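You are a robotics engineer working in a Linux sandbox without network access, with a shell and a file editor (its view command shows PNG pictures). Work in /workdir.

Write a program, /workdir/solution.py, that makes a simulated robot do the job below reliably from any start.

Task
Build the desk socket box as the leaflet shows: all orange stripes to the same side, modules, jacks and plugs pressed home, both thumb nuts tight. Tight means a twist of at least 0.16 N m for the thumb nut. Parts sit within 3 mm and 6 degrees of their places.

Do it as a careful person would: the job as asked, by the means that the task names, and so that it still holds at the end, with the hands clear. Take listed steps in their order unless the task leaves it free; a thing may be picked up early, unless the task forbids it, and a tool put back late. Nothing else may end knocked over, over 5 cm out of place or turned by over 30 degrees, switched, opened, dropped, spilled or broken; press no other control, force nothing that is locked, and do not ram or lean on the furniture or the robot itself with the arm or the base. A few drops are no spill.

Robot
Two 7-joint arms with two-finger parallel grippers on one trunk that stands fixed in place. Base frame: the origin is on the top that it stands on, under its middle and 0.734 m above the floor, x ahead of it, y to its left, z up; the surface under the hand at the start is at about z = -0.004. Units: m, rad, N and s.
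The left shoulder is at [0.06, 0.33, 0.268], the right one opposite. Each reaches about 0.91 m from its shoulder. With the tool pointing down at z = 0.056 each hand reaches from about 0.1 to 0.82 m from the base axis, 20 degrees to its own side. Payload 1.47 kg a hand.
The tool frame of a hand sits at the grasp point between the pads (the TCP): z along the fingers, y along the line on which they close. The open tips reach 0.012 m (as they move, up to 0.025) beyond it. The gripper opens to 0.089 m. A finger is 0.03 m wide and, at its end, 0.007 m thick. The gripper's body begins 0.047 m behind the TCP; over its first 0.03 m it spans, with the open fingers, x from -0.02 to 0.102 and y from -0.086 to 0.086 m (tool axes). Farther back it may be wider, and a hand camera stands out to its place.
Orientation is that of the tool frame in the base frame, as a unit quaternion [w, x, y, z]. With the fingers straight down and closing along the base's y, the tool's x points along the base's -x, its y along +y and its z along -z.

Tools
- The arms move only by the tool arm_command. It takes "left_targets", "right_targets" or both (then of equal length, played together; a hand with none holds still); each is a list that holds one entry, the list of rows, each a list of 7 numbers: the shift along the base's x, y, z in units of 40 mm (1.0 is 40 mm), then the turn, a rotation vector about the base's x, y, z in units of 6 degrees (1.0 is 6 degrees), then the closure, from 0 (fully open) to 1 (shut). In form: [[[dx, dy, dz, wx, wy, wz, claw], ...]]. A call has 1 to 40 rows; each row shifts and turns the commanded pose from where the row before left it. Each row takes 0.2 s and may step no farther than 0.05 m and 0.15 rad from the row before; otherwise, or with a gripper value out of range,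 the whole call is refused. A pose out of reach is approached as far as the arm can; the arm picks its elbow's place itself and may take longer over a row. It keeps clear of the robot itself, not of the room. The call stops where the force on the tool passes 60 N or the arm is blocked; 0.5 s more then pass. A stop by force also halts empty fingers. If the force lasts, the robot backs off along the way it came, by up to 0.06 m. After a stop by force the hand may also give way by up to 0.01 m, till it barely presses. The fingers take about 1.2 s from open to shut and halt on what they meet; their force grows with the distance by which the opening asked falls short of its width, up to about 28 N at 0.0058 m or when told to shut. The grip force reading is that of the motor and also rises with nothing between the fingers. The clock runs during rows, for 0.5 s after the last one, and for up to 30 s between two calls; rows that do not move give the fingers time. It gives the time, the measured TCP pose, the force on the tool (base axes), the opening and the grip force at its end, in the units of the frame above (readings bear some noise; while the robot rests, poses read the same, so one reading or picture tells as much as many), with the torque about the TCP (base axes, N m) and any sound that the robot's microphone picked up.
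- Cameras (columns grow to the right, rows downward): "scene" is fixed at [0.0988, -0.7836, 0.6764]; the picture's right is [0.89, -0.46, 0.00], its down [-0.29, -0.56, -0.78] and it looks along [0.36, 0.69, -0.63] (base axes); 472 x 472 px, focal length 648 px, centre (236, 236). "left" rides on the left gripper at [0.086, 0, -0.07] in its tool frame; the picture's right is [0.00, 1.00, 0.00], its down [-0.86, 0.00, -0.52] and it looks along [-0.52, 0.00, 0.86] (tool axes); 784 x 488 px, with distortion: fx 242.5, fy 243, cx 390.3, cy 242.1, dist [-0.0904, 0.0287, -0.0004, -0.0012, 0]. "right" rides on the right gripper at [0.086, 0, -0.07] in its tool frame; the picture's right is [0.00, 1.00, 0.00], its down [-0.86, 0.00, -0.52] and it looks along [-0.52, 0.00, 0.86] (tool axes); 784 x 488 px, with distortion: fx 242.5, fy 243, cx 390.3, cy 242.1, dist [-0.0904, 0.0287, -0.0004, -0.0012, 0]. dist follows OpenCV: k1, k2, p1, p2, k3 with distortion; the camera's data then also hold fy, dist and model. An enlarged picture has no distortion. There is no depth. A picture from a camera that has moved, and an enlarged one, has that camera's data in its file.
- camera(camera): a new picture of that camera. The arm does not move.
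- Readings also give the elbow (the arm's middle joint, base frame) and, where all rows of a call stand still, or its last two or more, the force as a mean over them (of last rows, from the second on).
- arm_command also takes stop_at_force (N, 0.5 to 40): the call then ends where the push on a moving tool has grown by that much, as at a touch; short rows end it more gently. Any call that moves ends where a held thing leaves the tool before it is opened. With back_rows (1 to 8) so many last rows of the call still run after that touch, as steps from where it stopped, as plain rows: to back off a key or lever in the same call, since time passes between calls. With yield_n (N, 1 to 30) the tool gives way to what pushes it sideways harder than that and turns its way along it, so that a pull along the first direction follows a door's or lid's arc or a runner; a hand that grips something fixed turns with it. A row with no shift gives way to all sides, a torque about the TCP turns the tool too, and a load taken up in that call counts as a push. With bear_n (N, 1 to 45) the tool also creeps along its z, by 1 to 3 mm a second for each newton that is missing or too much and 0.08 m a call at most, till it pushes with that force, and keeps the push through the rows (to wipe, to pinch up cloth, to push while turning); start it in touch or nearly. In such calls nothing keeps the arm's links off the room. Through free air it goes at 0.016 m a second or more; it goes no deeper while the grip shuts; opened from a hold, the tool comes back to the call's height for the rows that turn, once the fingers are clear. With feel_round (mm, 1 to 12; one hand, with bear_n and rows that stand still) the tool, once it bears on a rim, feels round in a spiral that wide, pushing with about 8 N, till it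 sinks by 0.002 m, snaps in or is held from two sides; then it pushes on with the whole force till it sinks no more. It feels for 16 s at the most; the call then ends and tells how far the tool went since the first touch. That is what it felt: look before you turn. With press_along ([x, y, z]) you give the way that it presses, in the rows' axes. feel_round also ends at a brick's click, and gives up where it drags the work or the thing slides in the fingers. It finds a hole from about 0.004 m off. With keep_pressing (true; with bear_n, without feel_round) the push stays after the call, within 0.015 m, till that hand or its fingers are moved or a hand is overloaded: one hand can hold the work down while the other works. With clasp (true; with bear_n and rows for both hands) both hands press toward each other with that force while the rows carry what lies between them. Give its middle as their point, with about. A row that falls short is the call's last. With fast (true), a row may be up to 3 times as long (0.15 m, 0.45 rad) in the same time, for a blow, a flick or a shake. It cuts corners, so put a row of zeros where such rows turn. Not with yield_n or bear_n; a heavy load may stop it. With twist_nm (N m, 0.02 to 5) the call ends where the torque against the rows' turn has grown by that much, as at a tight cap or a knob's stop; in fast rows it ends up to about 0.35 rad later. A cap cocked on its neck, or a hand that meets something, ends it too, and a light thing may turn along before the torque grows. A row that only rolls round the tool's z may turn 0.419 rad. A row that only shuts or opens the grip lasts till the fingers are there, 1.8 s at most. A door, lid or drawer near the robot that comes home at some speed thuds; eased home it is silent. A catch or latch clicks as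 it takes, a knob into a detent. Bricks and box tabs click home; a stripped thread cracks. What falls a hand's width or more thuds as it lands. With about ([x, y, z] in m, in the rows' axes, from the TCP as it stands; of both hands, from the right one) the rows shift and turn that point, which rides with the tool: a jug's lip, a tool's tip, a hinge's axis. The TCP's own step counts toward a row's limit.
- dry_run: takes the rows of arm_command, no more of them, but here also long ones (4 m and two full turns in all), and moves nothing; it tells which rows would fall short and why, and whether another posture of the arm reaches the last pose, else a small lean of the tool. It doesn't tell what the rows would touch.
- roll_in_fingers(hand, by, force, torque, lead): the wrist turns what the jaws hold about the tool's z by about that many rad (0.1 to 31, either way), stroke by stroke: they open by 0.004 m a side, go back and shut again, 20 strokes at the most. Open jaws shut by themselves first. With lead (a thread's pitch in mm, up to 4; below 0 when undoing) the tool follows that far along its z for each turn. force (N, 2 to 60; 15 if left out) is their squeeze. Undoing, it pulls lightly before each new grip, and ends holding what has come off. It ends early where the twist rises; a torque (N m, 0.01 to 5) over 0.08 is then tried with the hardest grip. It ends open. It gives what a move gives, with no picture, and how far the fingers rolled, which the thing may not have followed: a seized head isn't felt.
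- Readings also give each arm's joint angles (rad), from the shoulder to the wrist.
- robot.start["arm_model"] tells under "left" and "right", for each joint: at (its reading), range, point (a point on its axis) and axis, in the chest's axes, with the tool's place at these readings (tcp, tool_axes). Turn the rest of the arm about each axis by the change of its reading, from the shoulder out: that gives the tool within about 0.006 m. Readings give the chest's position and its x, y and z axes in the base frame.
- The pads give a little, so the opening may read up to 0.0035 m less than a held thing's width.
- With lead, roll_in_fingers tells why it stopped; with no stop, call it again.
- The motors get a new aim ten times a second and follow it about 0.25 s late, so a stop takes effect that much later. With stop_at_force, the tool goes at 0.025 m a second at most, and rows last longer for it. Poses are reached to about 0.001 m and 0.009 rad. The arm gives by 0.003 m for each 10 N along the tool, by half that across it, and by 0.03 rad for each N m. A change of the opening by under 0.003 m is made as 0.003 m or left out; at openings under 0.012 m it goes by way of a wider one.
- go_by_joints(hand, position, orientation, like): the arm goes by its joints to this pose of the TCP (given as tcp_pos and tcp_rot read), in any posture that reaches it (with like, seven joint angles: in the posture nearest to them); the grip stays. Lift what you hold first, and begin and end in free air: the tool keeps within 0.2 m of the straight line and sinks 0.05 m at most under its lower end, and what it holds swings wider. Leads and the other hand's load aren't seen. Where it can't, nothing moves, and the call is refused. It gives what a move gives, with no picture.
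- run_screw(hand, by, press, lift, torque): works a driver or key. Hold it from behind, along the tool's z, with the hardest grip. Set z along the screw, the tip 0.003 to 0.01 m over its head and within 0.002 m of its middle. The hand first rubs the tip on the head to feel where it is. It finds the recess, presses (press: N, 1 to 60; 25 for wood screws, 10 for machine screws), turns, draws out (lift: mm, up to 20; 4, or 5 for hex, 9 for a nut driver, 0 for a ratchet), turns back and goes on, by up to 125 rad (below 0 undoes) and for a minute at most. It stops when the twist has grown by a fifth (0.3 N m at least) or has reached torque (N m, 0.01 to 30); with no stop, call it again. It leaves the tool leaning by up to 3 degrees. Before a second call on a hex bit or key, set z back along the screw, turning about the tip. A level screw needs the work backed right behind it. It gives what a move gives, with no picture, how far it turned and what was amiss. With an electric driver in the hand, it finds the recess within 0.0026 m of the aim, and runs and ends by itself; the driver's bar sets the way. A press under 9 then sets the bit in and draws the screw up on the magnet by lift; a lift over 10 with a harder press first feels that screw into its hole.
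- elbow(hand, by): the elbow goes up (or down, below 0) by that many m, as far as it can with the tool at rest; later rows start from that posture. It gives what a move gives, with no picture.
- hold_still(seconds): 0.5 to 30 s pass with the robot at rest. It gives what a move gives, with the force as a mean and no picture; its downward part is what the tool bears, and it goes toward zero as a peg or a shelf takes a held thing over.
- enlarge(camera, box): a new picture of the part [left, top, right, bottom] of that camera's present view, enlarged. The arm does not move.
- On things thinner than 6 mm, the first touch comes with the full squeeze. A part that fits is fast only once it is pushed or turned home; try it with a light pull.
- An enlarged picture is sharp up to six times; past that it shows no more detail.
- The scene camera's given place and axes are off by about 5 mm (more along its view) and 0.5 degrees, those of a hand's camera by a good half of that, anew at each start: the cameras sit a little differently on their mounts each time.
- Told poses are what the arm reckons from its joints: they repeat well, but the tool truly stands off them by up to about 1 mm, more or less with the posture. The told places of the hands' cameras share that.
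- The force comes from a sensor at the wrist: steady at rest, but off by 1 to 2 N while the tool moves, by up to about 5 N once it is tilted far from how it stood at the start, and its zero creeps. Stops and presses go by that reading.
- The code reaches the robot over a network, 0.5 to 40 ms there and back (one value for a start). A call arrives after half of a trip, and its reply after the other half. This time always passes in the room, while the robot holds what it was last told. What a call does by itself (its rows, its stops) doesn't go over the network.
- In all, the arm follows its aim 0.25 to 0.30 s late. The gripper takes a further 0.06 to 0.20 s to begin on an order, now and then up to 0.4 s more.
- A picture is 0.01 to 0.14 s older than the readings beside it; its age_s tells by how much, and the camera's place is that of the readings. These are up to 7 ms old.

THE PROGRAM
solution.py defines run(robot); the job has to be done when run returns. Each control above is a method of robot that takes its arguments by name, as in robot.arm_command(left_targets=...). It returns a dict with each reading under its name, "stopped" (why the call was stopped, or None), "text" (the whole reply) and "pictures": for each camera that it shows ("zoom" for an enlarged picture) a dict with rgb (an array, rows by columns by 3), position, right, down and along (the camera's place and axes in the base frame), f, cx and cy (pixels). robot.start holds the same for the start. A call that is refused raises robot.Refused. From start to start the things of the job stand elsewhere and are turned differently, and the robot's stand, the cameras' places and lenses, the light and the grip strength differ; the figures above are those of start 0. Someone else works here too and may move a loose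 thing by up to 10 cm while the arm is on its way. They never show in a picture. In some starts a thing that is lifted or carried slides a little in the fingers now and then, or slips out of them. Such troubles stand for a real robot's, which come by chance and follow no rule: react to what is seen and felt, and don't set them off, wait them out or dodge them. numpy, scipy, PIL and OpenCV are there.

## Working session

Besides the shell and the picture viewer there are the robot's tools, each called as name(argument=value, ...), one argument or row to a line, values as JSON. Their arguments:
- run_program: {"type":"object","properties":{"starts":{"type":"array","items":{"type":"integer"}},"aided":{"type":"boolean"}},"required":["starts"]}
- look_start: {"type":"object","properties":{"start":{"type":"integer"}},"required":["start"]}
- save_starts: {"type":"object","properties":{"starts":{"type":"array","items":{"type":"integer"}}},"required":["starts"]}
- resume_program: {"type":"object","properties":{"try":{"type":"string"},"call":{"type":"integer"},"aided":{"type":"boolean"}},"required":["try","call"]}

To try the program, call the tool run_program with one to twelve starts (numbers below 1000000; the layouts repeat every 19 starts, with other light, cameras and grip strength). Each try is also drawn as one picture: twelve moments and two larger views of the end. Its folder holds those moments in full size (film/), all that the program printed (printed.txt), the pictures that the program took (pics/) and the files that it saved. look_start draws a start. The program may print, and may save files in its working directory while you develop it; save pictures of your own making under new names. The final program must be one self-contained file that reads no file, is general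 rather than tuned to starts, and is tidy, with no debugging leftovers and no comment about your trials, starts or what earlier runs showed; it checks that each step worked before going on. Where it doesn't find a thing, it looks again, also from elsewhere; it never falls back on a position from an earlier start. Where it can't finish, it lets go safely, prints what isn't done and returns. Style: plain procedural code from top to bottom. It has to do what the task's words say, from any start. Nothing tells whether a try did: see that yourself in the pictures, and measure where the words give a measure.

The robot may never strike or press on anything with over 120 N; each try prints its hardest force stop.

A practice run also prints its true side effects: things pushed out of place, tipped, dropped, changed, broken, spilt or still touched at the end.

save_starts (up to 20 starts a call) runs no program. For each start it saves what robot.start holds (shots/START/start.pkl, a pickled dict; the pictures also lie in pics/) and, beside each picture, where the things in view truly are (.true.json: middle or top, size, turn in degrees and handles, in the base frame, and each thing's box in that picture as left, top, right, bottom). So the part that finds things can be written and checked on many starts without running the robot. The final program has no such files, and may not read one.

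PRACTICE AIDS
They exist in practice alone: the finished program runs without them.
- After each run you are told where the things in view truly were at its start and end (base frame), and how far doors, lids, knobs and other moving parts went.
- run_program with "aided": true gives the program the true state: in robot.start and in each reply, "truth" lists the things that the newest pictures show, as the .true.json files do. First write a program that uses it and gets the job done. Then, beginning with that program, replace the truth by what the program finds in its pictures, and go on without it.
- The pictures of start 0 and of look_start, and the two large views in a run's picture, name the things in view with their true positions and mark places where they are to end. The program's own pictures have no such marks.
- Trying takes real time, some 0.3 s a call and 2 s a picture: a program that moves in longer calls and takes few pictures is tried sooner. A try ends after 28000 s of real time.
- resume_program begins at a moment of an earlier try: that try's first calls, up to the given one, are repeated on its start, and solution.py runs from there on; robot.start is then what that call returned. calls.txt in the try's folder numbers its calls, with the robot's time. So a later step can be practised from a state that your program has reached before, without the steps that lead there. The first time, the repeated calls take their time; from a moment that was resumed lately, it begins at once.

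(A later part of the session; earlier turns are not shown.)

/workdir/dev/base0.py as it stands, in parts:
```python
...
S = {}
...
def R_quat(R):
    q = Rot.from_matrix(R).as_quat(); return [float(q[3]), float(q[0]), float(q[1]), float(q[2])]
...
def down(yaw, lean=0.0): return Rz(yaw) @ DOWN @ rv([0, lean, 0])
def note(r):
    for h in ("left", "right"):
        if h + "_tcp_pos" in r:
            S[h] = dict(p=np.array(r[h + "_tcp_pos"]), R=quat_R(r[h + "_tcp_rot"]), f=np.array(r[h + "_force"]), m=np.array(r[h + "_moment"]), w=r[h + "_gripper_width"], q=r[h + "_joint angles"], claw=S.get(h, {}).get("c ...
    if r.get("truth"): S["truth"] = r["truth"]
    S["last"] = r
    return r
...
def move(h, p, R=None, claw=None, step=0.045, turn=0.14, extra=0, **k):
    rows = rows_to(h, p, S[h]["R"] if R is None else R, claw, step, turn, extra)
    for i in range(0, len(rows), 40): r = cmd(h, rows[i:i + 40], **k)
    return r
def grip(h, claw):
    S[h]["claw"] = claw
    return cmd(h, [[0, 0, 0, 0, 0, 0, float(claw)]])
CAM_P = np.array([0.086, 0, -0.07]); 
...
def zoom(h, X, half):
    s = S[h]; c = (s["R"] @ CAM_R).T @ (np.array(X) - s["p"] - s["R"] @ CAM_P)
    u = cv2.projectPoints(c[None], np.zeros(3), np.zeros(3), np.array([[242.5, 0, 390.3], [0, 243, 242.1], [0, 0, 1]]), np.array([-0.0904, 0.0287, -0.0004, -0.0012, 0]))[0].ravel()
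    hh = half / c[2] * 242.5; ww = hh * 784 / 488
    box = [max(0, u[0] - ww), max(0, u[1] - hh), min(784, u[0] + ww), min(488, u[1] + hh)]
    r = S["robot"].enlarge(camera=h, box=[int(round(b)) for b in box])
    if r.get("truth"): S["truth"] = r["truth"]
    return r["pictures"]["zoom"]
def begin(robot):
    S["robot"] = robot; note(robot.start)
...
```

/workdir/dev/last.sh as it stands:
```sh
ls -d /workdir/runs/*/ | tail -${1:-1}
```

run_program(
  starts=[2,3,4,5],
)

```text
start 2: the program ran to its end; ended at 31 s after 37 calls; force stops 0; side effects: none; picture: runs/009_start2/film.png
truly, at the start (base frame, m): socket housing middle [0.328, -0.137, 0.018], turned -91.0 degrees; end cap middle [0.352, -0.448, 0.011], turned 10.0 degrees; end cap middle [0.238, -0.452, 0.011], turned 74.0 degrees; switch module middle [0.582, 0.188, 0.009], turned 153.0 degrees; socket module middle [0.425, -0.214, 0.007], turned -104.0 degrees; socket module middle [0.38, 0.114, 0.007], turned 114.0 degrees; charging module middle [0.159, 0.193, 0.007], turned -56.0 degrees; data module middle [0.192, 0.06, 0.007], turned -180.0 degrees; phone module middle [0.271, 0.273, 0.007], turned -134.0 degrees; network jack middle [0.38, 0.191, 0.0], turned -111.0 degrees; network jack middle [0.294, 0.183, 0.0], turned -156.0 degrees; network jack middle [0.434, 0.05, 0.0], turned -127.0 degrees; network jack middle [0.399, -0.016, 0.0], turned -90.0 degrees; tablet charger middle [0.448, -0.073, 0.004], turned -80.0 degrees; power adaptor middle [0.187, -0.164, 0.006], turned 113.0 degrees; stick light middle [0.503, -0.487, 0.03], turned -66.0 degrees
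truly, at the end (base frame, m): socket housing middle [0.328, -0.137, 0.018], turned -91.0 degrees; end cap middle [0.352, -0.448, 0.011], turned 10.0 degrees; end cap middle [0.238, -0.452, 0.011], turned 74.0 degrees; switch module middle [0.582, 0.188, 0.009], turned 153.0 degrees; socket module middle [0.425, -0.214, 0.007], turned -104.0 degrees; socket module middle [0.38, 0.114, 0.007], turned 114.0 degrees; charging module middle [0.159, 0.193, 0.007], turned -56.0 degrees; data module middle [0.192, 0.06, 0.007], turned -180.0 degrees; phone module middle [0.271, 0.273, 0.007], turned -134.0 degrees; network jack middle [0.38, 0.191, 0.0], turned -111.0 degrees; network jack middle [0.294, 0.183, 0.0], turned -156.0 degrees; network jack middle [0.434, 0.05, 0.0], turned -127.0 degrees; network jack middle [0.399, -0.016, 0.0], turned -90.0 degrees; tablet charger middle [0.448, -0.073, 0.004], turned -80.0 degrees; power adaptor middle [0.187, -0.164, 0.006], turned 113.0 degrees; stick light middle [0.503, -0.487, 0.03], turned -66.0 degrees
start 4167.402199983597
((0, 0, 0), (0, 0, 0), 1, 0) [ 0.1 -0.1  0.1] [0. 0. 0.] 3.9
((0, 0, 0), (0, 0, 0), 1, 0) [0.  0.  0.1] [0. 0. 0.] 4.6
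((0.3, 0, 0), (0, 0, 0), 1, 0) [0.1 0.  0.1] [0. 0. 0.] 5.3
((0.3, 0, 0), (0, 0, 0), 1, 0) [ 0.1 -0.1  0.1] [0. 0. 0.] 6.1
((0.3, 0, 0), (0, 0, 0), 1, 0) [1.2 0.  0.3] [0. 0. 0.] 6.8
((0.3, 0, 0), (0, 0, 0), 1, 0) [ 1.2 -0.1  0.2] [0. 0. 0.] 7.5
((0.3, 0, 0), (0, 0, 0), 1, 0) [ 1.2 -0.1  0.2] [0. 0. 0.] 8.3
((-0.3, 0, 0), (0, 0, 0), 1, 0) [ 1.2 -0.1  0.2] [0. 0. 0.] 9.0
((-0.3, 0, 0), (0, 0, 0), 1, 0) [ 1.2 -0.1  0.2] [0. 0. 0.] 9.7
((-0.3, 0, 0), (0, 0, 0), 1, 0) [ 0.1 -0.1  0.1] [0. 0. 0.] 10.4
((-0.3, 0, 0), (0, 0, 0), 1, 0) [ 0.2 -0.1  0.2] [0. 0. 0.] 11.2
((-0.3, 0, 0), (0, 0, 0), 1, 0) [ 0.2 -0.1  0.2] [0. 0. 0.] 11.9
((0, 0.5, 0), (0, 0, 0), 1, 0) [0.2 1.  0.1] [0. 0. 0.] 12.6
((0, 0.5, 0), (0, 0, 0), 1, 0) [0.2 0.9 0.2] [0. 0. 0.] 13.3
((0, 0.5, 0), (0, 0, 0), 1, 0) [0.4 2.2 0.2] [0. 0. 0.] 14.1
((0, -0.5, 0), (0, 0, 0), 1, 0) [0. 1. 0.] [0. 0. 0.] 14.8
((0, -0.5, 0), (0, 0, 0), 1, 0) [ 0.1  1.1 -0.1] [0. 0. 0.] 15.5
((0, -0.5, 0), (0, 0, 0), 1, 0) [0.  0.1 0. ] [0. 0. 0.] 16.3
((0, 0, 0), (0, 0.2, 0), 1, 0) [0.  0.2 0. ] [0. 0. 0.] 17.0
((0, 0, 0), (0, 0.2, 0), 1, 0) [0.3 0.2 0.1] [0.1  0.56 0.  ] 17.7
((0, 0, 0), (0, 0.2, 0), 1, 0) [ 0.1  0.2 -0.1] [0.1  0.56 0.  ] 18.4
((0, 0, 0), (0, -0.2, 0), 1, 0) [0.1 0.2 0. ] [0.1  0.56 0.  ] 19.2
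((0, 0, 0), (0, -0.2, 0), 1, 0) [0.1 0.2 0. ] [0.1  0.56 0.  ] 19.9
((0, 0, 0), (0, -0.2, 0), 1, 0) [-0.1  0.2 -0.2] [0. 0. 0.] 20.6
((0, 0, -30), (0, 0, 0), 1, 0) [  0.   -0.1 -29.5] [0. 0. 0.] 21.4
((0, 0, 0), (0, 0, 0), 1, 0) [ -0.4   0.1 -29.6] [0. 0. 0.] 22.1
((0, 0, 30), (0, 0, 0), 1, 0) [ 0.1  0.8 -0.3] [ 0.    0.   -0.08] 22.8
((0, 0, 0), (0, 0, 0), 1, 0) [ 0.4  0.6 -0.2] [0. 0. 0.] 23.5
((0, 0, -30), (0, 0, 0), 1, 0) [  0.2   0.4 -29. ] [0. 0. 0.] 24.3
((0, 0, 0), (0, 0, 0), 1, 0) [ -0.2   0.5 -29.5] [0. 0. 0.] 25.0
((0, 0, 30), (0, 0, 0), 1, 0) [-0.9  0.8  0.1] [0. 0. 0.] 25.7
((0, 0, 0), (0, 0, 0), 1, 0) [-0.2  0.6  0.6] [0. 0. 0.] 26.4
((40, 0, 0), (0, 0, 0), 3, 0) [120.2   0.2  -0.2] [ 0.01  0.16 -0.  ] 27.7
((0, 0, 0), (0, 0, 0), 1, 0) [120.2   0.2  -0.2] [0. 0. 0.] 28.4
((-40, 0, 0), (0, 0, 0), 3, 2) [-0.3  0.2 -0.1] [0. 0. 0.] 30.0
((0, 0, 0), (0, 0, 0), 1, 0) [-0.1  0.2  0. ] [0. 0. 0.] 30.7
t 19.65831446647644

start 3: the program ran to its end; ended at 31 s after 37 calls; force stops 0; side effects: none; picture: runs/009_start3/film.png
truly, at the start (base frame, m): socket housing middle [0.325, 0.111, 0.021], turned -103.0 degrees; end cap middle [0.09, -0.016, 0.014], turned -25.0 degrees; end cap middle [0.288, -0.308, 0.014], turned -79.0 degrees; switch module middle [0.357, 0.688, 0.012], turned 175.0 degrees; socket module middle [0.185, 0.373, 0.01], turned 103.0 degrees; socket module middle [0.453, 0.357, 0.01], turned 134.0 degrees; charging module middle [0.433, 0.138, 0.01], turned 126.0 degrees; data module middle [0.29, 0.613, 0.01], turned -120.0 degrees; phone module middle [0.227, 0.248, 0.01], turned 132.0 degrees; network jack middle [0.401, 0.431, 0.002], turned -14.0 degrees; network jack middle [0.29, 0.465, 0.002],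 turned -28.0 degrees; network jack middle [0.428, -0.18, 0.002], turned -179.0 degrees; network jack middle [0.483, 0.202, 0.002], turned 155.0 degrees; tablet charger middle [0.214, -0.254, 0.007], turned -3.0 degrees; power adaptor middle [0.133, -0.168, 0.009], turned -155.0 degrees; stick light middle [0.347, -0.208, 0.033], turned -106.0 degrees
truly, at the end (base frame, m): socket housing middle [0.325, 0.111, 0.021], turned -103.0 degrees; end cap middle [0.09, -0.016, 0.014], turned -25.0 degrees; end cap middle [0.288, -0.308, 0.014], turned -79.0 degrees; switch module middle [0.357, 0.688, 0.012], turned 175.0 degrees; socket module middle [0.185, 0.373, 0.01], turned 103.0 degrees; socket module middle [0.453, 0.357, 0.01], turned 134.0 degrees; charging module middle [0.433, 0.138, 0.01], turned 126.0 degrees; data module middle [0.29, 0.613, 0.01], turned -120.0 degrees; phone module middle [0.227, 0.248, 0.01], turned 132.0 degrees; network jack middle [0.401, 0.431, 0.002], turned -14.0 degrees; network jack middle [0.29, 0.465, 0.002], turned -28.0 degrees; network jack middle [0.428, -0.18, 0.002], turned -179.0 degrees; network jack middle [0.483, 0.202, 0.002], turned 155.0 degrees; tablet charger middle [0.214, -0.254, 0.007], turned -3.0 degrees; power adaptor middle [0.133, -0.168, 0.009], turned -155.0 degrees; stick light middle [0.347, -0.208, 0.033], turned -106.0 degrees
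0.16] 3.7
((0.3, 0, 0), (0, 0, 0), 1, 0) [-0.2 -0.4  0.4] [-0.31  0.09 -0.16] 4.5
((0.3, 0, 0), (0, 0, 0), 1, 0) [ 0.7 -0.3  0.6] [-0.31  0.09 -0.16] 5.2
((0.3, 0, 0), (0, 0, 0), 1, 0) [ 0.7 -0.3  0.6] [-0.31  0.09 -0.16] 6.0
((0.3, 0, 0), (0, 0, 0), 1, 0) [ 0.7 -0.3  0.6] [-0.31  0.09 -0.16] 6.7
((0.3, 0, 0), (0, 0, 0), 1, 0) [ 0.7 -0.3  0.6] [-0.31  0.09 -0.16] 7.5
((-0.3, 0, 0), (0, 0, 0), 1, 0) [ 0.7 -0.3  0.6] [-0.31  0.09 -0.16] 8.2
((-0.3, 0, 0), (0, 0, 0), 1, 0) [ 0.7 -0.3  0.6] [-0.31  0.09 -0.16] 9.0
((-0.3, 0, 0), (0, 0, 0), 1, 0) [ 0.7 -0.3  0.6] [-0.31  0.09 -0.16] 9.8
((-0.3, 0, 0), (0, 0, 0), 1, 0) [ 0.7 -0.3  0.6] [-0.31  0.09 -0.16] 10.5
((-0.3, 0, 0), (0, 0, 0), 1, 0) [-0.3 -0.6  0.5] [-0.31  0.09 -0.16] 11.3
((0, 0.5, 0), (0, 0, 0), 1, 0) [-0.6  0.3  0.4] [-0.31  0.09 -0.16] 12.0
((0, 0.5, 0), (0, 0, 0), 1, 0) [-0.6  0.3  0.4] [-0.31  0.09 -0.16] 12.8
((0, 0.5, 0), (0, 0, 0), 1, 0) [-0.1  1.5  0.1] [-0.31  0.09 -0.16] 13.5
((0, -0.5, 0), (0, 0, 0), 1, 0) [0.3 0.8 0.5] [-0.31  0.09 -0.16] 14.3
((0, -0.5, 0), (0, 0, 0), 1, 0) [0.3 0.8 0.5] [-0.31  0.09 -0.16] 15.0
((0, -0.5, 0), (0, 0, 0), 1, 0) [-0.7  0.2  0.3] [-0.31  0.09 -0.16] 15.8
((0, 0, 0), (0, 0.2, 0), 1, 0) [-0.7  0.2  0.3] [-0.31  0.09 -0.16] 16.5
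((0, 0, 0), (0, 0.2, 0), 1, 0) [ 0.  -0.5  0.3] [-0.43  0.55 -0.15] 17.3
((0, 0, 0), (0, 0.2, 0), 1, 0) [-0.1 -0.5  0.3] [-0.53  0.49 -0.15] 18.1
((0, 0, 0), (0, -0.2, 0), 1, 0) [ 0.  -0.5  0.3] [-0.53  0.49 -0.15] 18.8
((0, 0, 0), (0, -0.2, 0), 1, 0) [ 0.  -0.5  0.3] [-0.53  0.49 -0.15] 19.6
((0, 0, 0), (0, -0.2, 0), 1, 0) [-0.2 -0.5  0.3] [-0.31  0.09 -0.16] 20.3
((0, 0, -30), (0, 0, 0), 1, 0) [-0.9  0.8 -2.2] [-0.31  0.09 -0.16] 21.1
((0, 0, 0), (0, 0, 0), 1, 0) [-0.8  0.8 -2.1] [-0.31  0.09 -0.16] 21.8
((0, 0, 30), (0, 0, 0), 1, 0) [ 0.   0.7 28.5] [-0.31  0.09 -0.16] 22.6
((0, 0, 0), (0, 0, 0), 1, 0) [ 0.   0.7 28. ] [-0.31  0.09 -0.16] 23.3
((0, 0, -30), (0, 0, 0), 1, 0) [-0.7  1.4 -2.4] [-0.31  0.09 -0.16] 24.1
((0, 0, 0), (0, 0, 0), 1, 0) [-0.6  1.4 -1.9] [-0.31  0.09 -0.16] 24.8
((0, 0, 30), (0, 0, 0), 1, 0) [-0.5  1.4 27.5] [-0.26 -0.01 -0.16] 25.6
((0, 0, 0), (0, 0, 0), 1, 0) [-0.4  1.  27.7] [-0.31  0.09 -0.16] 26.4
((40, 0, 0), (0, 0, 0), 3, 0) [89.1  2.3 29. ] [-0.63  0.44 -0.51] 27.5
((0, 0, 0), (0, 0, 0), 1, 0) [88.8  2.1 29.1] [-0.73  0.38 -0.51] 28.3
((-40, 0, 0), (0, 0, 0), 3, 2) [-31.5   2.2  28.5] [-0.48  0.39 -0.67] 29.8
((0, 0, 0), (0, 0, 0), 1, 0) [-31.4   2.1  28.6] [-0.48  0.39 -0.67] 30.6
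t 19.58149480819702

start 4: the program ran to its end; ended at 32 s after 37 calls; force stops 0; side effects: none; picture: runs/009_start4/film.png
truly, at the start (base frame, m): socket housing middle [0.362, 0.027, 0.025], turned -100.0 degrees; end cap middle [0.21, -0.07, 0.018], turned 156.0 degrees; end cap middle [0.253, -0.337, 0.018], turned -56.0 degrees; switch module middle [0.437, 0.26, 0.016], turned 150.0 degrees; socket module middle [0.651, 0.37, 0.014], turned 136.0 degrees; socket module middle [0.201, 0.392, 0.014], turned 115.0 degrees; charging module middle [0.249, 0.109, 0.014], turned -88.0 degrees; data module middle [0.576, 0.288, 0.014], turned 23.0 degrees; phone module middle [0.335, 0.447, 0.014], turned 121.0 degrees; network jack middle [0.428, 0.36, 0.007], turned 136.0 degrees; network jack middle [0.357, 0.332, 0.007], turned -5.0 degrees; network jack middle [0.424, -0.08, 0.007], turned 162.0 degrees; network jack middle [0.471, -0.029, 0.007], turned -7.0 degrees; tablet charger middle [0.191, -0.227, 0.011], turned -17.0 degrees; power adaptor middle [0.472, -0.141, 0.013], turned 157.0 degrees; stick light middle [0.405, -0.364, 0.037], turned -102.0 degrees
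truly, at the end (base frame, m): socket housing middle [0.362, 0.027, 0.025], turned -100.0 degrees; end cap middle [0.21, -0.07, 0.018], turned 156.0 degrees; end cap middle [0.253, -0.337, 0.018], turned -56.0 degrees; switch module middle [0.437, 0.26, 0.016], turned 150.0 degrees; socket module middle [0.651, 0.37, 0.014], turned 136.0 degrees; socket module middle [0.201, 0.392, 0.014], turned 115.0 degrees; charging module middle [0.249, 0.109, 0.014], turned -88.0 degrees; data module middle [0.576, 0.288, 0.014], turned 23.0 degrees; phone module middle [0.335, 0.447, 0.014], turned 121.0 degrees; network jack middle [0.428, 0.36, 0.007], turned 136.0 degrees; network jack middle [0.357, 0.332, 0.007], turned -5.0 degrees; network jack middle [0.424, -0.08, 0.007], turned 162.0 degrees; network jack middle [0.471, -0.029, 0.007], turned -7.0 degrees; tablet charger middle [0.191, -0.227, 0.011], turned -17.0 degrees; power adaptor middle [0.472, -0.141, 0.013], turned 157.0 degrees; stick light middle [0.405, -0.364, 0.037], turned -102.0 degrees
start 4167.366354227066
((0, 0, 0), (0, 0, 0), 1, 0) [0.1 0.  0.1] [0. 0. 0.] 3.9
((0, 0, 0), (0, 0, 0), 1, 0) [0. 0. 0.] [0. 0. 0.] 4.6
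((0.3, 0, 0), (0, 0, 0), 1, 0) [0.1 0.  0.1] [0. 0. 0.] 5.3
((0.3, 0, 0), (0, 0, 0), 1, 0) [0.1 0.  0.1] [0. 0. 0.] 6.1
((0.3, 0, 0), (0, 0, 0), 1, 0) [0.1 0.  0.1] [0. 0. 0.] 6.8
((0.3, 0, 0), (0, 0, 0), 1, 0) [ 0.9 -0.1  0. ] [0. 0. 0.] 7.5
((0.3, 0, 0), (0, 0, 0), 1, 0) [ 0.9 -0.1  0.1] [0. 0. 0.] 8.3
((-0.3, 0, 0), (0, 0, 0), 1, 0) [ 0.9 -0.1  0.1] [0. 0. 0.] 9.0
((-0.3, 0, 0), (0, 0, 0), 1, 0) [0.1 0.1 0. ] [0. 0. 0.] 9.8
((-0.3, 0, 0), (0, 0, 0), 1, 0) [0.  0.1 0. ] [0. 0. 0.] 10.5
((-0.3, 0, 0), (0, 0, 0), 1, 0) [ 0.   0.1 -0.1] [0. 0. 0.] 11.2
((-0.3, 0, 0), (0, 0, 0), 1, 0) [0.  0.1 0. ] [0. 0. 0.] 11.9
((0, 0.5, 0), (0, 0, 0), 1, 0) [-0.3  0.9 -0.1] [-0.   -0.   -0.08] 12.7
((0, 0.5, 0), (0, 0, 0), 1, 0) [-0.1  0.8  0. ] [0. 0. 0.] 13.4
((0, 0.5, 0), (0, 0, 0), 1, 0) [0.1 1.9 0. ] [0. 0. 0.] 14.1
((0, -0.5, 0), (0, 0, 0), 1, 0) [ 0.   1.8 -0.1] [0. 0. 0.] 14.9
((0, -0.5, 0), (0, 0, 0), 1, 0) [-0.3  0.7 -0.1] [0. 0. 0.] 15.6
((0, -0.5, 0), (0, 0, 0), 1, 0) [-0.2  0.8 -0.1] [0. 0. 0.] 16.3
((0, 0, 0), (0, 0.2, 0), 1, 0) [-0.2  0.8 -0.1] [0. 0. 0.] 17.1
((0, 0, 0), (0, 0.2, 0), 1, 0) [-0.2  0.8 -0.1] [0. 0. 0.] 17.8
((0, 0, 0), (0, 0.2, 0), 1, 0) [-0.2  0.7 -0.2] [ 0.1   0.56 -0.  ] 18.5
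((0, 0, 0), (0, -0.2, 0), 1, 0) [-0.1  0.7 -0.1] [ 0.1   0.56 -0.  ] 19.2
((0, 0, 0), (0, -0.2, 0), 1, 0) [-0.2  0.8 -0.1] [0. 0. 0.] 20.0
((0, 0, 0), (0, -0.2, 0), 1, 0) [-0.3  0.8 -0.2] [0. 0. 0.] 20.7
((0, 0, -30), (0, 0, 0), 1, 0) [ -0.3   0.8 -30.1] [ 0.08  0.08 -0.  ] 21.4
((0, 0, 0), (0, 0, 0), 1, 0) [ -0.4   0.7 -30. ] [ 0.08 -0.08 -0.  ] 22.2
((0, 0, 30), (0, 0, 0), 1, 0) [-0.8  0.9 -0.1] [-0.01 -0.16  0.  ] 22.9
((0, 0, 0), (0, 0, 0), 1, 0) [-0.7  0.7 -0.1] [ 0.08 -0.08 -0.  ] 23.6
((0, 0, -30), (0, 0, 0), 1, 0) [ -1.3   0.9 -30.1] [ 0.08  0.08 -0.  ] 24.4
((0, 0, 0), (0, 0, 0), 1, 0) [ -1.2   0.8 -29.8] [ 0.08 -0.08 -0.  ] 25.1
((0, 0, 30), (0, 0, 0), 1, 0) [-0.8  0.8 -0.1] [-0.01 -0.16  0.  ] 25.8
((0, 0, 0), (0, 0, 0), 1, 0) [-0.7  0.8 -0.1] [ 0.08 -0.08 -0.  ] 26.6
((40, 0, 0), (0, 0, 0), 3, 0) [118.2   0.3  -0.5] [ 0.08 -0.08 -0.  ] 28.5
((0, 0, 0), (0, 0, 0), 1, 0) [ 1.194e+02 -1.000e-01 -1.000e-01] [ 0.08 -0.08 -0.  ] 30.0
((-40, 0, 0), (0, 0, 0), 3, 2) [-0.1  0.3 -0.1] [ 0.08 -0.08 -0.  ] 31.5
((0, 0, 0), (0, 0, 0), 1, 0) [ 0.   0.3 -0.1] [ 0.08 -0.08 -0.  ] 32.2
t 20.74288773536682

start 5: the program ran to its end; ended at 34 s after 37 calls; force stops 0; side effects: none; picture: runs/009_start5/film.png
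truly, at the start (base frame, m): socket housing middle [0.283, -0.27, 0.023], turned -104.0 degrees; end cap middle [0.435, -0.676, 0.016], turned 21.0 degrees; end cap middle [0.21, -0.698, 0.016], turned -84.0 degrees; switch module middle [0.34, -0.023, 0.014], turned 1.0 degrees; socket module middle [0.43, -0.04, 0.012], turned -151.0 degrees; socket module middle [0.54, 0.054, 0.012], turned 75.0 degrees; charging module middle [0.175, -0.096, 0.012], turned 152.0 degrees; data module middle [0.199, 0.176, 0.012], turned 157.0 degrees; phone module middle [0.328, 0.13, 0.012], turned -152.0 degrees; network jack middle [0.207, -0.257, 0.004], turned 53.0 degrees; network jack middle [0.455, 0.048, 0.004], turned 170.0 degrees; network jack middle [0.25, -0.036, 0.004], turned -74.0 degrees; network jack middle [0.388, -0.277, 0.004], turned 53.0 degrees; tablet charger middle [0.197, -0.528, 0.009], turned -149.0 degrees; power adaptor middle [0.065, -0.544, 0.011], turned -61.0 degrees; stick light middle [0.318, -0.57, 0.035], turned -114.0 degrees
truly, at the end (base frame, m): socket housing middle [0.283, -0.27, 0.023], turned -104.0 degrees; end cap middle [0.435, -0.676, 0.016], turned 21.0 degrees; end cap middle [0.21, -0.698, 0.016], turned -84.0 degrees; switch module middle [0.34, -0.023, 0.014], turned 1.0 degrees; socket module middle [0.43, -0.04, 0.012], turned -151.0 degrees; socket module middle [0.54, 0.054, 0.012], turned 75.0 degrees; charging module middle [0.175, -0.096, 0.012], turned 152.0 degrees; data module middle [0.199, 0.176, 0.012], turned 157.0 degrees; phone module middle [0.328, 0.13, 0.012], turned -152.0 degrees; network jack middle [0.207, -0.257, 0.004], turned 53.0 degrees; network jack middle [0.455, 0.048, 0.004], turned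 170.0 degrees; network jack middle [0.25, -0.036, 0.004], turned -74.0 degrees; network jack middle [0.388, -0.277, 0.004], turned 53.0 degrees; tablet charger middle [0.197, -0.528, 0.009], turned -149.0 degrees; power adaptor middle [0.065, -0.544, 0.011], turned -61.0 degrees; stick light middle [0.318, -0.57, 0.035], turned -114.0 degrees
start 4166.871547698975
((0, 0, 0), (0, 0, 0), 1, 0) [ 0.1 -0.2  0.1] [0. 0. 0.] 4.0
((0, 0, 0), (0, 0, 0), 1, 0) [ 0.1 -0.1  0. ] [0. 0. 0.] 4.8
((0.3, 0, 0), (0, 0, 0), 1, 0) [ 0.1 -0.1  0. ] [0. 0. 0.] 5.5
((0.3, 0, 0), (0, 0, 0), 1, 0) [ 0.1 -0.1  0. ] [0. 0. 0.] 6.3
((0.3, 0, 0), (0, 0, 0), 1, 0) [ 1.1 -1.1 -0.1] [0. 0. 0.] 7.0
((0.3, 0, 0), (0, 0, 0), 1, 0) [ 1.7 -0.1 -0.1] [0. 0. 0.] 7.8
((0.3, 0, 0), (0, 0, 0), 1, 0) [ 1.7 -0.2 -0.1] [0. 0. 0.] 8.6
((-0.3, 0, 0), (0, 0, 0), 1, 0) [ 1.7 -0.2 -0.1] [0. 0. 0.] 9.3
((-0.3, 0, 0), (0, 0, 0), 1, 0) [ 1.7 -0.2 -0.1] [0. 0. 0.] 10.1
((-0.3, 0, 0), (0, 0, 0), 1, 0) [ 1. -1.  0.] [0. 0. 0.] 10.9
((-0.3, 0, 0), (0, 0, 0), 1, 0) [ 0.1 -0.1 -0.3] [0. 0. 0.] 11.7
((-0.3, 0, 0), (0, 0, 0), 1, 0) [ 0.2 -0.1 -0.2] [0. 0. 0.] 12.4
((0, 0.5, 0), (0, 0, 0), 1, 0) [ 0.2 -0.1 -0.3] [0. 0. 0.] 13.2
((0, 0.5, 0), (0, 0, 0), 1, 0) [ 0.2 -0.1 -0.3] [0. 0. 0.] 14.0
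((0, 0.5, 0), (0, 0, 0), 1, 0) [ 0.3  1.4 -0.3] [0. 0. 0.] 14.7
((0, -0.5, 0), (0, 0, 0), 1, 0) [ 0.4  1.3 -0.2] [0. 0. 0.] 15.5
((0, -0.5, 0), (0, 0, 0), 1, 0) [ 0.4  0.  -0.1] [0. 0. 0.] 16.3
((0, -0.5, 0), (0, 0, 0), 1, 0) [ 0.3  0.1 -0.1] [0. 0. 0.] 17.0
((0, 0, 0), (0, 0.2, 0), 1, 0) [ 0.3  0.1 -0.1] [0. 0. 0.] 17.8
((0, 0, 0), (0, 0.2, 0), 1, 0) [ 0.3  0.1 -0.1] [0. 0. 0.] 18.6
((0, 0, 0), (0, 0.2, 0), 1, 0) [ 0.4  0.1 -0.1] [-0.4   0.26  0.  ] 19.3
((0, 0, 0), (0, -0.2, 0), 1, 0) [ 0.4  0.1 -0.1] [-0.4   0.26  0.  ] 20.1
((0, 0, 0), (0, -0.2, 0), 1, 0) [ 0.4  0.1 -0.2] [0. 0. 0.] 20.9
((0, 0, 0), (0, -0.2, 0), 1, 0) [ 0.4  0.1 -0.2] [0. 0. 0.] 21.6
((0, 0, -30), (0, 0, 0), 1, 0) [  0.1  -0.6 -29.8] [0. 0. 0.] 22.4
((0, 0, 0), (0, 0, 0), 1, 0) [ -0.1  -0.6 -29.8] [0. 0. 0.] 23.2
((0, 0, 30), (0, 0, 0), 1, 0) [-0.1 -0.2  0.6] [-0.01 -0.16 -0.  ] 23.9
((0, 0, 0), (0, 0, 0), 1, 0) [ 0.  -0.3  0.3] [0. 0. 0.] 24.7
((0, 0, -30), (0, 0, 0), 1, 0) [  0.4  -0.4 -30.6] [0. 0. 0.] 25.5
((0, 0, 0), (0, 0, 0), 1, 0) [  0.3  -0.5 -30.4] [0. 0. 0.] 26.2
((0, 0, 30), (0, 0, 0), 1, 0) [ 0.8 -0.9  0. ] [ 0.07 -0.25 -0.16] 27.0
((0, 0, 0), (0, 0, 0), 1, 0) [-0.2 -0.3  0.1] [ 0.08 -0.08 -0.  ] 27.8
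((40, 0, 0), (0, 0, 0), 3, 0) [119.4  -0.9   0.5] [ 0.08 -0.08 -0.  ] 29.7
((0, 0, 0), (0, 0, 0), 1, 0) [120.4  -0.2  -0.5] [ 0.08 -0.08 -0.  ] 31.3
((-40, 0, 0), (0, 0, 0), 3, 2) [-0.1  0.1 -0.5] [ 0.08 -0.08 -0.  ] 32.9
((0, 0, 0), (0, 0, 0), 1, 0) [ 0.   0.  -0.4] [ 0.08 -0.08 -0.  ] 33.6
t 21.255083799362183
```

```bash
cd /workdir; for R in $(bash dev/last.sh 4); do head -1 $R/printed.txt; tail -1 $R/printed.txt; done; paste $(for R in $(bash dev/last.sh 2); do echo $R/printed.txt; done) | cut -c1-200
```

```text
start 4167.402199983597
t 19.65831446647644
start 4167.121917724609
t 19.58149480819702
start 4167.366354227066
t 20.74288773536682
start 4166.871547698975
t 21.255083799362183
start 4167.366354227066	start 4166.871547698975
((0, 0, 0), (0, 0, 0), 1, 0) [0.1 0.  0.1] [0. 0. 0.] 3.9	((0, 0, 0), (0, 0, 0), 1, 0) [ 0.1 -0.2  0.1] [0. 0. 0.] 4.0
((0, 0, 0), (0, 0, 0), 1, 0) [0. 0. 0.] [0. 0. 0.] 4.6	((0, 0, 0), (0, 0, 0), 1, 0) [ 0.1 -0.1  0. ] [0. 0. 0.] 4.8
((0.3, 0, 0), (0, 0, 0), 1, 0) [0.1 0.  0.1] [0. 0. 0.] 5.3	((0.3, 0, 0), (0, 0, 0), 1, 0) [ 0.1 -0.1  0. ] [0. 0. 0.] 5.5
((0.3, 0, 0), (0, 0, 0), 1, 0) [0.1 0.  0.1] [0. 0. 0.] 6.1	((0.3, 0, 0), (0, 0, 0), 1, 0) [ 0.1 -0.1  0. ] [0. 0. 0.] 6.3
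((0.3, 0, 0), (0, 0, 0), 1, 0) [0.1 0.  0.1] [0. 0. 0.] 6.8	((0.3, 0, 0), (0, 0, 0), 1, 0) [ 1.1 -1.1 -0.1] [0. 0. 0.] 7.0
((0.3, 0, 0), (0, 0, 0), 1, 0) [ 0.9 -0.1  0. ] [0. 0. 0.] 7.5	((0.3, 0, 0), (0, 0, 0), 1, 0) [ 1.7 -0.1 -0.1] [0. 0. 0.] 7.8
((0.3, 0, 0), (0, 0, 0), 1, 0) [ 0.9 -0.1  0.1] [0. 0. 0.] 8.3	((0.3, 0, 0), (0, 0, 0), 1, 0) [ 1.7 -0.2 -0.1] [0. 0. 0.] 8.6
((-0.3, 0, 0), (0, 0, 0), 1, 0) [ 0.9 -0.1  0.1] [0. 0. 0.] 9.0	((-0.3, 0, 0), (0, 0, 0), 1, 0) [ 1.7 -0.2 -0.1] [0. 0. 0.] 9.3
((-0.3, 0, 0), (0, 0, 0), 1, 0) [0.1 0.1 0. ] [0. 0. 0.] 9.8	((-0.3, 0, 0), (0, 0, 0), 1, 0) [ 1.7 -0.2 -0.1] [0. 0. 0.] 10.1
((-0.3, 0, 0), (0, 0, 0), 1, 0) [0.  0.1 0. ] [0. 0. 0.] 10.5	((-0.3, 0, 0), (0, 0, 0), 1, 0) [ 1. -1.  0.] [0. 0. 0.] 10.9
((-0.3, 0, 0), (0, 0, 0), 1, 0) [ 0.   0.1 -0.1] [0. 0. 0.] 11.2	((-0.3, 0, 0), (0, 0, 0), 1, 0) [ 0.1 -0.1 -0.3] [0. 0. 0.] 11.7
((-0.3, 0, 0), (0, 0, 0), 1, 0) [0.  0.1 0. ] [0. 0. 0.] 11.9	((-0.3, 0, 0), (0, 0, 0), 1, 0) [ 0.2 -0.1 -0.2] [0. 0. 0.] 12.4
((0, 0.5, 0), (0, 0, 0), 1, 0) [-0.3  0.9 -0.1] [-0.   -0.   -0.08] 12.7	((0, 0.5, 0), (0, 0, 0), 1, 0) [ 0.2 -0.1 -0.3] [0. 0. 0.] 13.2
((0, 0.5, 0), (0, 0, 0), 1, 0) [-0.1  0.8  0. ] [0. 0. 0.] 13.4	((0, 0.5, 0), (0, 0, 0), 1, 0) [ 0.2 -0.1 -0.3] [0. 0. 0.] 14.0
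((0, 0.5, 0), (0, 0, 0), 1, 0) [0.1 1.9 0. ] [0. 0. 0.] 14.1	((0, 0.5, 0), (0, 0, 0), 1, 0) [ 0.3  1.4 -0.3] [0. 0. 0.] 14.7
((0, -0.5, 0), (0, 0, 0), 1, 0) [ 0.   1.8 -0.1] [0. 0. 0.] 14.9	((0, -0.5, 0), (0, 0, 0), 1, 0) [ 0.4  1.3 -0.2] [0. 0. 0.] 15.5
((0, -0.5, 0), (0, 0, 0), 1, 0) [-0.3  0.7 -0.1] [0. 0. 0.] 15.6	((0, -0.5, 0), (0, 0, 0), 1, 0) [ 0.4  0.  -0.1] [0. 0. 0.] 16.3
((0, -0.5, 0), (0, 0, 0), 1, 0) [-0.2  0.8 -0.1] [0. 0. 0.] 16.3	((0, -0.5, 0), (0, 0, 0), 1, 0) [ 0.3  0.1 -0.1] [0. 0. 0.] 17.0
((0, 0, 0), (0, 0.2, 0), 1, 0) [-0.2  0.8 -0.1] [0. 0. 0.] 17.1	((0, 0, 0), (0, 0.2, 0), 1, 0) [ 0.3  0.1 -0.1] [0. 0. 0.] 17.8
((0, 0, 0), (0, 0.2, 0), 1, 0) [-0.2  0.8 -0.1] [0. 0. 0.] 17.8	((0, 0, 0), (0, 0.2, 0), 1, 0) [ 0.3  0.1 -0.1] [0. 0. 0.] 18.6
((0, 0, 0), (0, 0.2, 0), 1, 0) [-0.2  0.7 -0.2] [ 0.1   0.56 -0.  ] 18.5	((0, 0, 0), (0, 0.2, 0), 1, 0) [ 0.4  0.1 -0.1] [-0.4   0.26  0.  ] 19.3
((0, 0, 0), (0, -0.2, 0), 1, 0) [-0.1  0.7 -0.1] [ 0.1   0.56 -0.  ] 19.2	((0, 0, 0), (0, -0.2, 0), 1, 0) [ 0.4  0.1 -0.1] [-0.4   0.26  0.  ] 20.1
((0, 0, 0), (0, -0.2, 0), 1, 0) [-0.2  0.8 -0.1] [0. 0. 0.] 20.0	((0, 0, 0), (0, -0.2, 0), 1, 0) [ 0.4  0.1 -0.2] [0. 0. 0.] 20.9
((0, 0, 0), (0, -0.2, 0), 1, 0) [-0.3  0.8 -0.2] [0. 0. 0.] 20.7	((0, 0, 0), (0, -0.2, 0), 1, 0) [ 0.4  0.1 -0.2] [0. 0. 0.] 21.6
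((0, 0, -30), (0, 0, 0), 1, 0) [ -0.3   0.8 -30.1] [ 0.08  0.08 -0.  ] 21.4	((0, 0, -30), (0, 0, 0), 1, 0) [  0.1  -0.6 -29.8] [0. 0. 0.] 22.4
((0, 0, 0), (0, 0, 0), 1, 0) [ -0.4   0.7 -30. ] [ 0.08 -0.08 -0.  ] 22.2	((0, 0, 0), (0, 0, 0), 1, 0) [ -0.1  -0.6 -29.8] [0. 0. 0.] 23.2
((0, 0, 30), (0, 0, 0), 1, 0) [-0.8  0.9 -0.1] [-0.01 -0.16  0.  ] 22.9	((0, 0, 30), (0, 0, 0), 1, 0) [-0.1 -0.2  0.6] [-0.01 -0.16 -0.  ] 23.9
((0, 0, 0), (0, 0, 0), 1, 0) [-0.7  0.7 -0.1] [ 0.08 -0.08 -0.  ] 23.6	((0, 0, 0), (0, 0, 0), 1, 0) [ 0.  -0.3  0.3] [0. 0. 0.] 24.7
((0, 0, -30), (0, 0, 0), 1, 0) [ -1.3   0.9 -30.1] [ 0.08  0.08 -0.  ] 24.4	((0, 0, -30), (0, 0, 0), 1, 0) [  0.4  -0.4 -30.6] [0. 0. 0.] 25.5
((0, 0, 0), (0, 0, 0), 1, 0) [ -1.2   0.8 -29.8] [ 0.08 -0.08 -0.  ] 25.1	((0, 0, 0), (0, 0, 0), 1, 0) [  0.3  -0.5 -30.4] [0. 0. 0.] 26.2
((0, 0, 30), (0, 0, 0), 1, 0) [-0.8  0.8 -0.1] [-0.01 -0.16  0.  ] 25.8	((0, 0, 30), (0, 0, 0), 1, 0) [ 0.8 -0.9  0. ] [ 0.07 -0.25 -0.16] 27.0
((0, 0, 0), (0, 0, 0), 1, 0) [-0.7  0.8 -0.1] [ 0.08 -0.08 -0.  ] 26.6	((0, 0, 0), (0, 0, 0), 1, 0) [-0.2 -0.3  0.1] [ 0.08 -0.08 -0.  ] 27.8
((40, 0, 0), (0, 0, 0), 3, 0) [118.2   0.3  -0.5] [ 0.08 -0.08 -0.  ] 28.5	((40, 0, 0), (0, 0, 0), 3, 0) [119.4  -0.9   0.5] [ 0.08 -0.08 -0.  ] 29.7
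((0, 0, 0), (0, 0, 0), 1, 0) [ 1.194e+02 -1.000e-01 -1.000e-01] [ 0.08 -0.08 -0.  ] 30.0	((0, 0, 0), (0, 0, 0), 1, 0) [120.4  -0.2  -0.5] [ 0.08 -0.08 -0.  ] 31.3
((-40, 0, 0), (0, 0, 0), 3, 2) [-0.1  0.3 -0.1] [ 0.08 -0.08 -0.  ] 31.5	((-40, 0, 0), (0, 0, 0), 3, 2) [-0.1  0.1 -0.5] [ 0.08 -0.08 -0.  ] 32.9
((0, 0, 0), (0, 0, 0), 1, 0) [ 0.   0.3 -0.1] [ 0.08 -0.08 -0.  ] 32.2	((0, 0, 0), (0, 0, 0), 1, 0) [ 0.   0.  -0.4] [ 0.08 -0.08 -0.  ] 33.6
t 20.74288773536682	t 21.255083799362183
```

```bash
cd /workdir
cat dev/base0.py - > solution.py <<'E'
def run(robot):
    begin(robot)
    T = S["truth"]; out = []
    def keep(h, pic, tag, t=None):
        out.append(dict(h=h, pic=pic, tag=tag, t=t, w=S[h]["w"], p=S[h]["p"], R=S[h]["R"], q=S[h]["q"]))
    def goto(h, p, R):
        try: note(robot.go_by_joints(hand=h, position=list(map(float, p)), orientation=R_quat(R)))
        except robot.Refused as e: print("refused", str(e)[:80]); return False
        note(robot.hold_still(seconds=0.5)); return True
    def lookat(h, c, yaw, lean, dist, off):
        R = down(yaw, lean)
        d = R @ np.array([-np.sin(off), 0, np.cos(off)])
        return np.array(c) - d * dist - R @ CAM_P, R
    H = [t for t in T if t["name"] == "socket housing"][0]
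    for h, o, sg in (("left", "right", -1), ("right", "left", 1)):
        goto(o, [0.2, 0.6 * sg, 0.3], down(np.pi))
        goto(h, [0.2, -0.1 * sg, 0.16], down(np.pi / 2 * sg))
        for c, boxes in ((0, ([200, 270, 370, 376], [410, 270, 580, 376])), (0.35, ([270, 240, 510, 390],)), (0.7, ([305, 255, 475, 361],)), (0, ([130, 170, 650, 488],))):
            grip(h, c)
            for b in boxes: keep(h, robot.enlarge(camera=h, box=b)["pictures"]["zoom"], "finger")
        a = np.radians(H["yaw"]); u = np.array([np.cos(a), np.sin(a), 0]); c0 = np.array(H["centre"]) + [0, 0, 0.01]
        for s, yaw, lean, dist, off in ((0, np.pi, 0, .26, 0.2), (0, 0.3 * sg, 0, .26, 0.4), (.12, np.pi / 2, 0, .17, .45), (.12, -np.pi / 2, 0, .17, .45), (-.12, np.pi / 2, 0, .17, .45), (-.12, -np.pi / 2, 0, .17, .45), (0, 0.3 * sg, -.45, .24, 0.3), (0.1, np.pi, .4, .2, 0.2), (-0.1, np.pi/2*sg, -.4, .2, 0.3)):
            c = c0 + s * u
            if goto(h, *lookat(h, c, yaw, lean, dist, off)): keep(h, zoom(h, c, 0.12 if s == 0 else 0.06), "housing", H)
            move(h, S[h]["p"] + [0, 0, 0.05])
        for t in T:
            c = np.array(t["centre"])
            if t is H or (c[1] > -0.1) != (h == "left") or c[0] > 0.52 or c[0] < 0.14: continue
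            for yaw, dist, off in ((np.pi, .17, 0.1), (np.pi / 2, .2, .6), (-np.pi / 2, .2, .6)):
                if c[0] > 0.4 and yaw == np.pi: yaw = 0.4 * sg
                if goto(h, *lookat(h, c, yaw, 0, dist, off)): keep(h, zoom(h, c, max(0.028, max(t["size"]) * 0.8)), t["name"], t)
        move(h, S[h]["p"] + [0, 0, 0.15])
    pickle.dump(out, open("data.pkl", "wb"))
E
```

```text
(no output)
```

run_program(
  starts=[8,9,14],
  aided=true,
)

```text
start 8: the program ran to its end; ended at 278 s after 211 calls; force stops 0; side effects: none; picture: runs/010_start8/film.png
truly, at the start (base frame, m): socket housing middle [0.305, -0.117, 0.025], turned -79.0 degrees; end cap middle [0.237, -0.334, 0.018], turned 51.0 degrees; end cap middle [0.642, -0.427, 0.018], turned 9.0 degrees; switch module middle [0.238, 0.125, 0.015], turned -78.0 degrees; socket module middle [0.463, 0.16, 0.014], turned -100.0 degrees; socket module middle [0.185, 0.235, 0.014], turned 28.0 degrees; charging module middle [0.457, 0.306, 0.014], turned -62.0 degrees; data module middle [0.347, 0.348, 0.014], turned -148.0 degrees; phone module middle [0.134, 0.05, 0.014], turned 7.0 degrees; network jack middle [0.415, -0.013, 0.006], turned 133.0 degrees; network jack middle [0.343, 0.102, 0.006], turned -54.0 degrees; network jack middle [0.315, 0.201, 0.006], turned 0.0 degrees; network jack middle [0.402, -0.215, 0.006], turned 144.0 degrees; tablet charger middle [0.339, -0.43, 0.011], turned 175.0 degrees; power adaptor middle [0.403, -0.567, 0.013], turned 80.0 degrees; stick light middle [0.493, -0.488, 0.036], turned -80.0 degrees
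truly, at the end (base frame, m): socket housing middle [0.305, -0.117, 0.025], turned -79.0 degrees; end cap middle [0.237, -0.334, 0.018], turned 51.0 degrees; end cap middle [0.642, -0.427, 0.018], turned 9.0 degrees; switch module middle [0.238, 0.125, 0.015], turned -78.0 degrees; socket module middle [0.463, 0.16, 0.014], turned -100.0 degrees; socket module middle [0.106, 0.233, 0.014], turned 29.0 degrees; charging module middle [0.457, 0.306, 0.014], turned -62.0 degrees; data module middle [0.347, 0.348, 0.014], turned -148.0 degrees; phone module middle [0.134, 0.05, 0.014], turned 7.0 degrees; network jack middle [0.415, -0.013, 0.006], turned 133.0 degrees; network jack middle [0.343, 0.102, 0.006], turned -54.0 degrees; network jack middle [0.315, 0.201, 0.006], turned 0.0 degrees; network jack middle [0.402, -0.215, 0.006], turned 144.0 degrees; tablet charger middle [0.339, -0.43, 0.011], turned 175.0 degrees; power adaptor middle [0.403, -0.567, 0.013], turned 80.0 degrees; stick light middle [0.493, -0.488, 0.036], turned -80.0 degrees
refused it found no way there; nothing moved
refused it found no way there; nothing moved
refused it found no way there; nothing moved

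start 9: the program ran to its end; ended at 295 s after 222 calls; force stops 1, the hardest at 73 N; side effects: none; picture: runs/010_start9/film.png
truly, at the start (base frame, m): socket housing middle [0.279, -0.079, 0.02], turned -89.0 degrees; end cap middle [0.237, -0.359, 0.013], turned -140.0 degrees; end cap middle [0.278, -0.549, 0.013], turned -165.0 degrees; switch module middle [0.413, 0.166, 0.01], turned 99.0 degrees; socket module middle [0.331, 0.191, 0.009], turned 152.0 degrees; socket module middle [0.429, 0.063, 0.009], turned 7.0 degrees; charging module middle [0.442, 0.272, 0.009], turned 20.0 degrees; data module middle [0.293, 0.319, 0.009], turned -82.0 degrees; phone module middle [0.186, 0.116, 0.009], turned -154.0 degrees; network jack middle [0.152, -0.113, 0.001], turned 166.0 degrees; network jack middle [0.416, 0.342, 0.001], turned 119.0 degrees; network jack middle [0.519, -0.359, 0.001], turned -73.0 degrees; network jack middle [0.36, 0.033, 0.001], turned -21.0 degrees; tablet charger middle [0.089, -0.124, 0.006], turned 25.0 degrees; power adaptor middle [0.381, -0.066, 0.008], turned -139.0 degrees; stick light middle [0.403, -0.433, 0.031], turned -99.0 degrees
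truly, at the end (base frame, m): socket housing middle [0.279, -0.08, 0.02], turned -89.0 degrees; end cap middle [0.237, -0.359, 0.013], turned -140.0 degrees; end cap middle [0.278, -0.549, 0.013], turned -165.0 degrees; switch module middle [0.408, 0.206, 0.01], turned 99.0 degrees; socket module middle [0.33, 0.201, 0.009], turned 158.0 degrees; socket module middle [0.338, 0.022, 0.009], turned 9.0 degrees; charging module middle [0.442, 0.272, 0.009], turned 20.0 degrees; data module middle [0.293, 0.319, 0.009], turned -82.0 degrees; phone module middle [0.186, 0.116, 0.009], turned -154.0 degrees; network jack middle [0.152, -0.113, 0.001], turned 166.0 degrees; network jack middle [0.416, 0.342, 0.001], turned 119.0 degrees; network jack middle [0.527, -0.381, 0.001], turned -88.0 degrees; network jack middle [0.322, -0.06, 0.008], turned -170.0 degrees; tablet charger middle [0.089, -0.124, 0.006], turned 25.0 degrees; power adaptor middle [0.353, -0.071, 0.008], turned -170.0 degrees; stick light middle [0.403, -0.433, 0.031], turned -99.0 degrees
refused it found no way there; nothing moved
refused it found no way there; nothing moved

start 14: the program ran to its end; ended at 276 s after 218 calls; force stops 0; side effects: none; picture: runs/010_start14/film.png
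truly, at the start (base frame, m): socket housing middle [0.191, -0.153, 0.02], turned -99.0 degrees; end cap middle [0.303, -0.307, 0.013], turned 89.0 degrees; end cap middle [0.407, -0.622, 0.013], turned 129.0 degrees; switch module middle [0.583, 0.144, 0.011], turned 30.0 degrees; socket module middle [0.207, 0.122, 0.009], turned -176.0 degrees; socket module middle [0.305, 0.307, 0.009], turned 123.0 degrees; charging module middle [0.342, 0.054, 0.009], turned 104.0 degrees; data module middle [0.447, 0.062, 0.009], turned 132.0 degrees; phone module middle [0.321, 0.173, 0.009], turned 130.0 degrees; network jack middle [0.338, -0.19, 0.002], turned -89.0 degrees; network jack middle [0.452, 0.187, 0.002], turned -174.0 degrees; network jack middle [0.41, -0.184, 0.002], turned -153.0 degrees; network jack middle [0.342, -0.143, 0.002], turned -92.0 degrees; tablet charger middle [0.208, -0.467, 0.006], turned -111.0 degrees; power adaptor middle [0.318, -0.457, 0.008], turned 134.0 degrees; stick light middle [0.405, -0.523, 0.032], turned -83.0 degrees
truly, at the end (base frame, m): socket housing middle [0.191, -0.153, 0.02], turned -99.0 degrees; end cap middle [0.303, -0.307, 0.013], turned 89.0 degrees; end cap middle [0.407, -0.622, 0.013], turned 129.0 degrees; switch module middle [0.583, 0.144, 0.011], turned 30.0 degrees; socket module middle [0.207, 0.122, 0.009], turned -176.0 degrees; socket module middle [0.305, 0.307, 0.009], turned 123.0 degrees; charging module middle [0.342, 0.054, 0.009], turned 104.0 degrees; data module middle [0.447, 0.062, 0.009], turned 132.0 degrees; phone module middle [0.321, 0.173, 0.009], turned 130.0 degrees; network jack middle [0.338, -0.19, 0.002], turned -89.0 degrees; network jack middle [0.452, 0.187,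 0.002], turned -174.0 degrees; network jack middle [0.41, -0.184, 0.002], turned -153.0 degrees; network jack middle [0.342, -0.143, 0.002], turned -92.0 degrees; tablet charger middle [0.208, -0.467, 0.006], turned -111.0 degrees; power adaptor middle [0.318, -0.457, 0.008], turned 134.0 degrees; stick light middle [0.405, -0.523, 0.032], turned -83.0 degrees
refused it found no way there; nothing moved
refused it found no way there; nothing moved
refused it found no way there; nothing moved
refused it found no way there; nothing moved
```

```bash
cd /workdir; python3 - <<'E'
import pickle, numpy as np, cv2
from scipy.spatial.transform import Rotation as Rot
Rs=[];ps=[]
for s in (8,9,14):
    D=pickle.load(open(f'runs/010_start{s}/data.pkl','rb'))
    for d in D:
        p=d['pic']; Rc=np.array([p['right'],p['down'],p['along']]).T
        Rs.append(d['R'].T@Rc); ps.append(d['R'].T@(p['position']-d['p']))
    print(s,len(D),[ (d['tag'][:4]) for d in D if d['tag'] in('housing',)].__len__())
print(np.median(Rs,0),np.median(ps,0),np.std(ps,0))
D=pickle.load(open(f'runs/010_start8/data.pkl','rb'))
ims=[np.clip(d['pic']['rgb'][...,::-1]*1.8,0,255).astype(np.uint8) for d in D[:4]]
print([(d['w'],d['pic']['f'],d['pic']['cx'],d['pic']['cy']) for d in D[:5]])
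cv2.imwrite('v/a.png',np.vstack([np.hstack(ims[:2]),np.hstack(ims[2:])]))
E
```

```text
8 64 17
9 68 17
14 66 14
[[ 4.00000000e-04 -8.55852196e-01 -5.17190211e-01]
 [ 1.00000262e+00  2.89843669e-04  4.15229649e-04]
 [-1.35929408e-04 -5.17201864e-01  8.55838852e-01]] [ 8.58310929e-02 -2.85997714e-05 -7.01114748e-02] [0.00082555 0.00019588 0.00034156]
[(0.0888, 1033.3, 866.6, -118.9), (0.0888, 1027.9, -80.9, -118.3), (0.058, 751.4, 391.6, 6.6), (0.0268, 1079.5, 392.4, -57.4), (0.0888, 339.5, 390.5, 114.0)]
```

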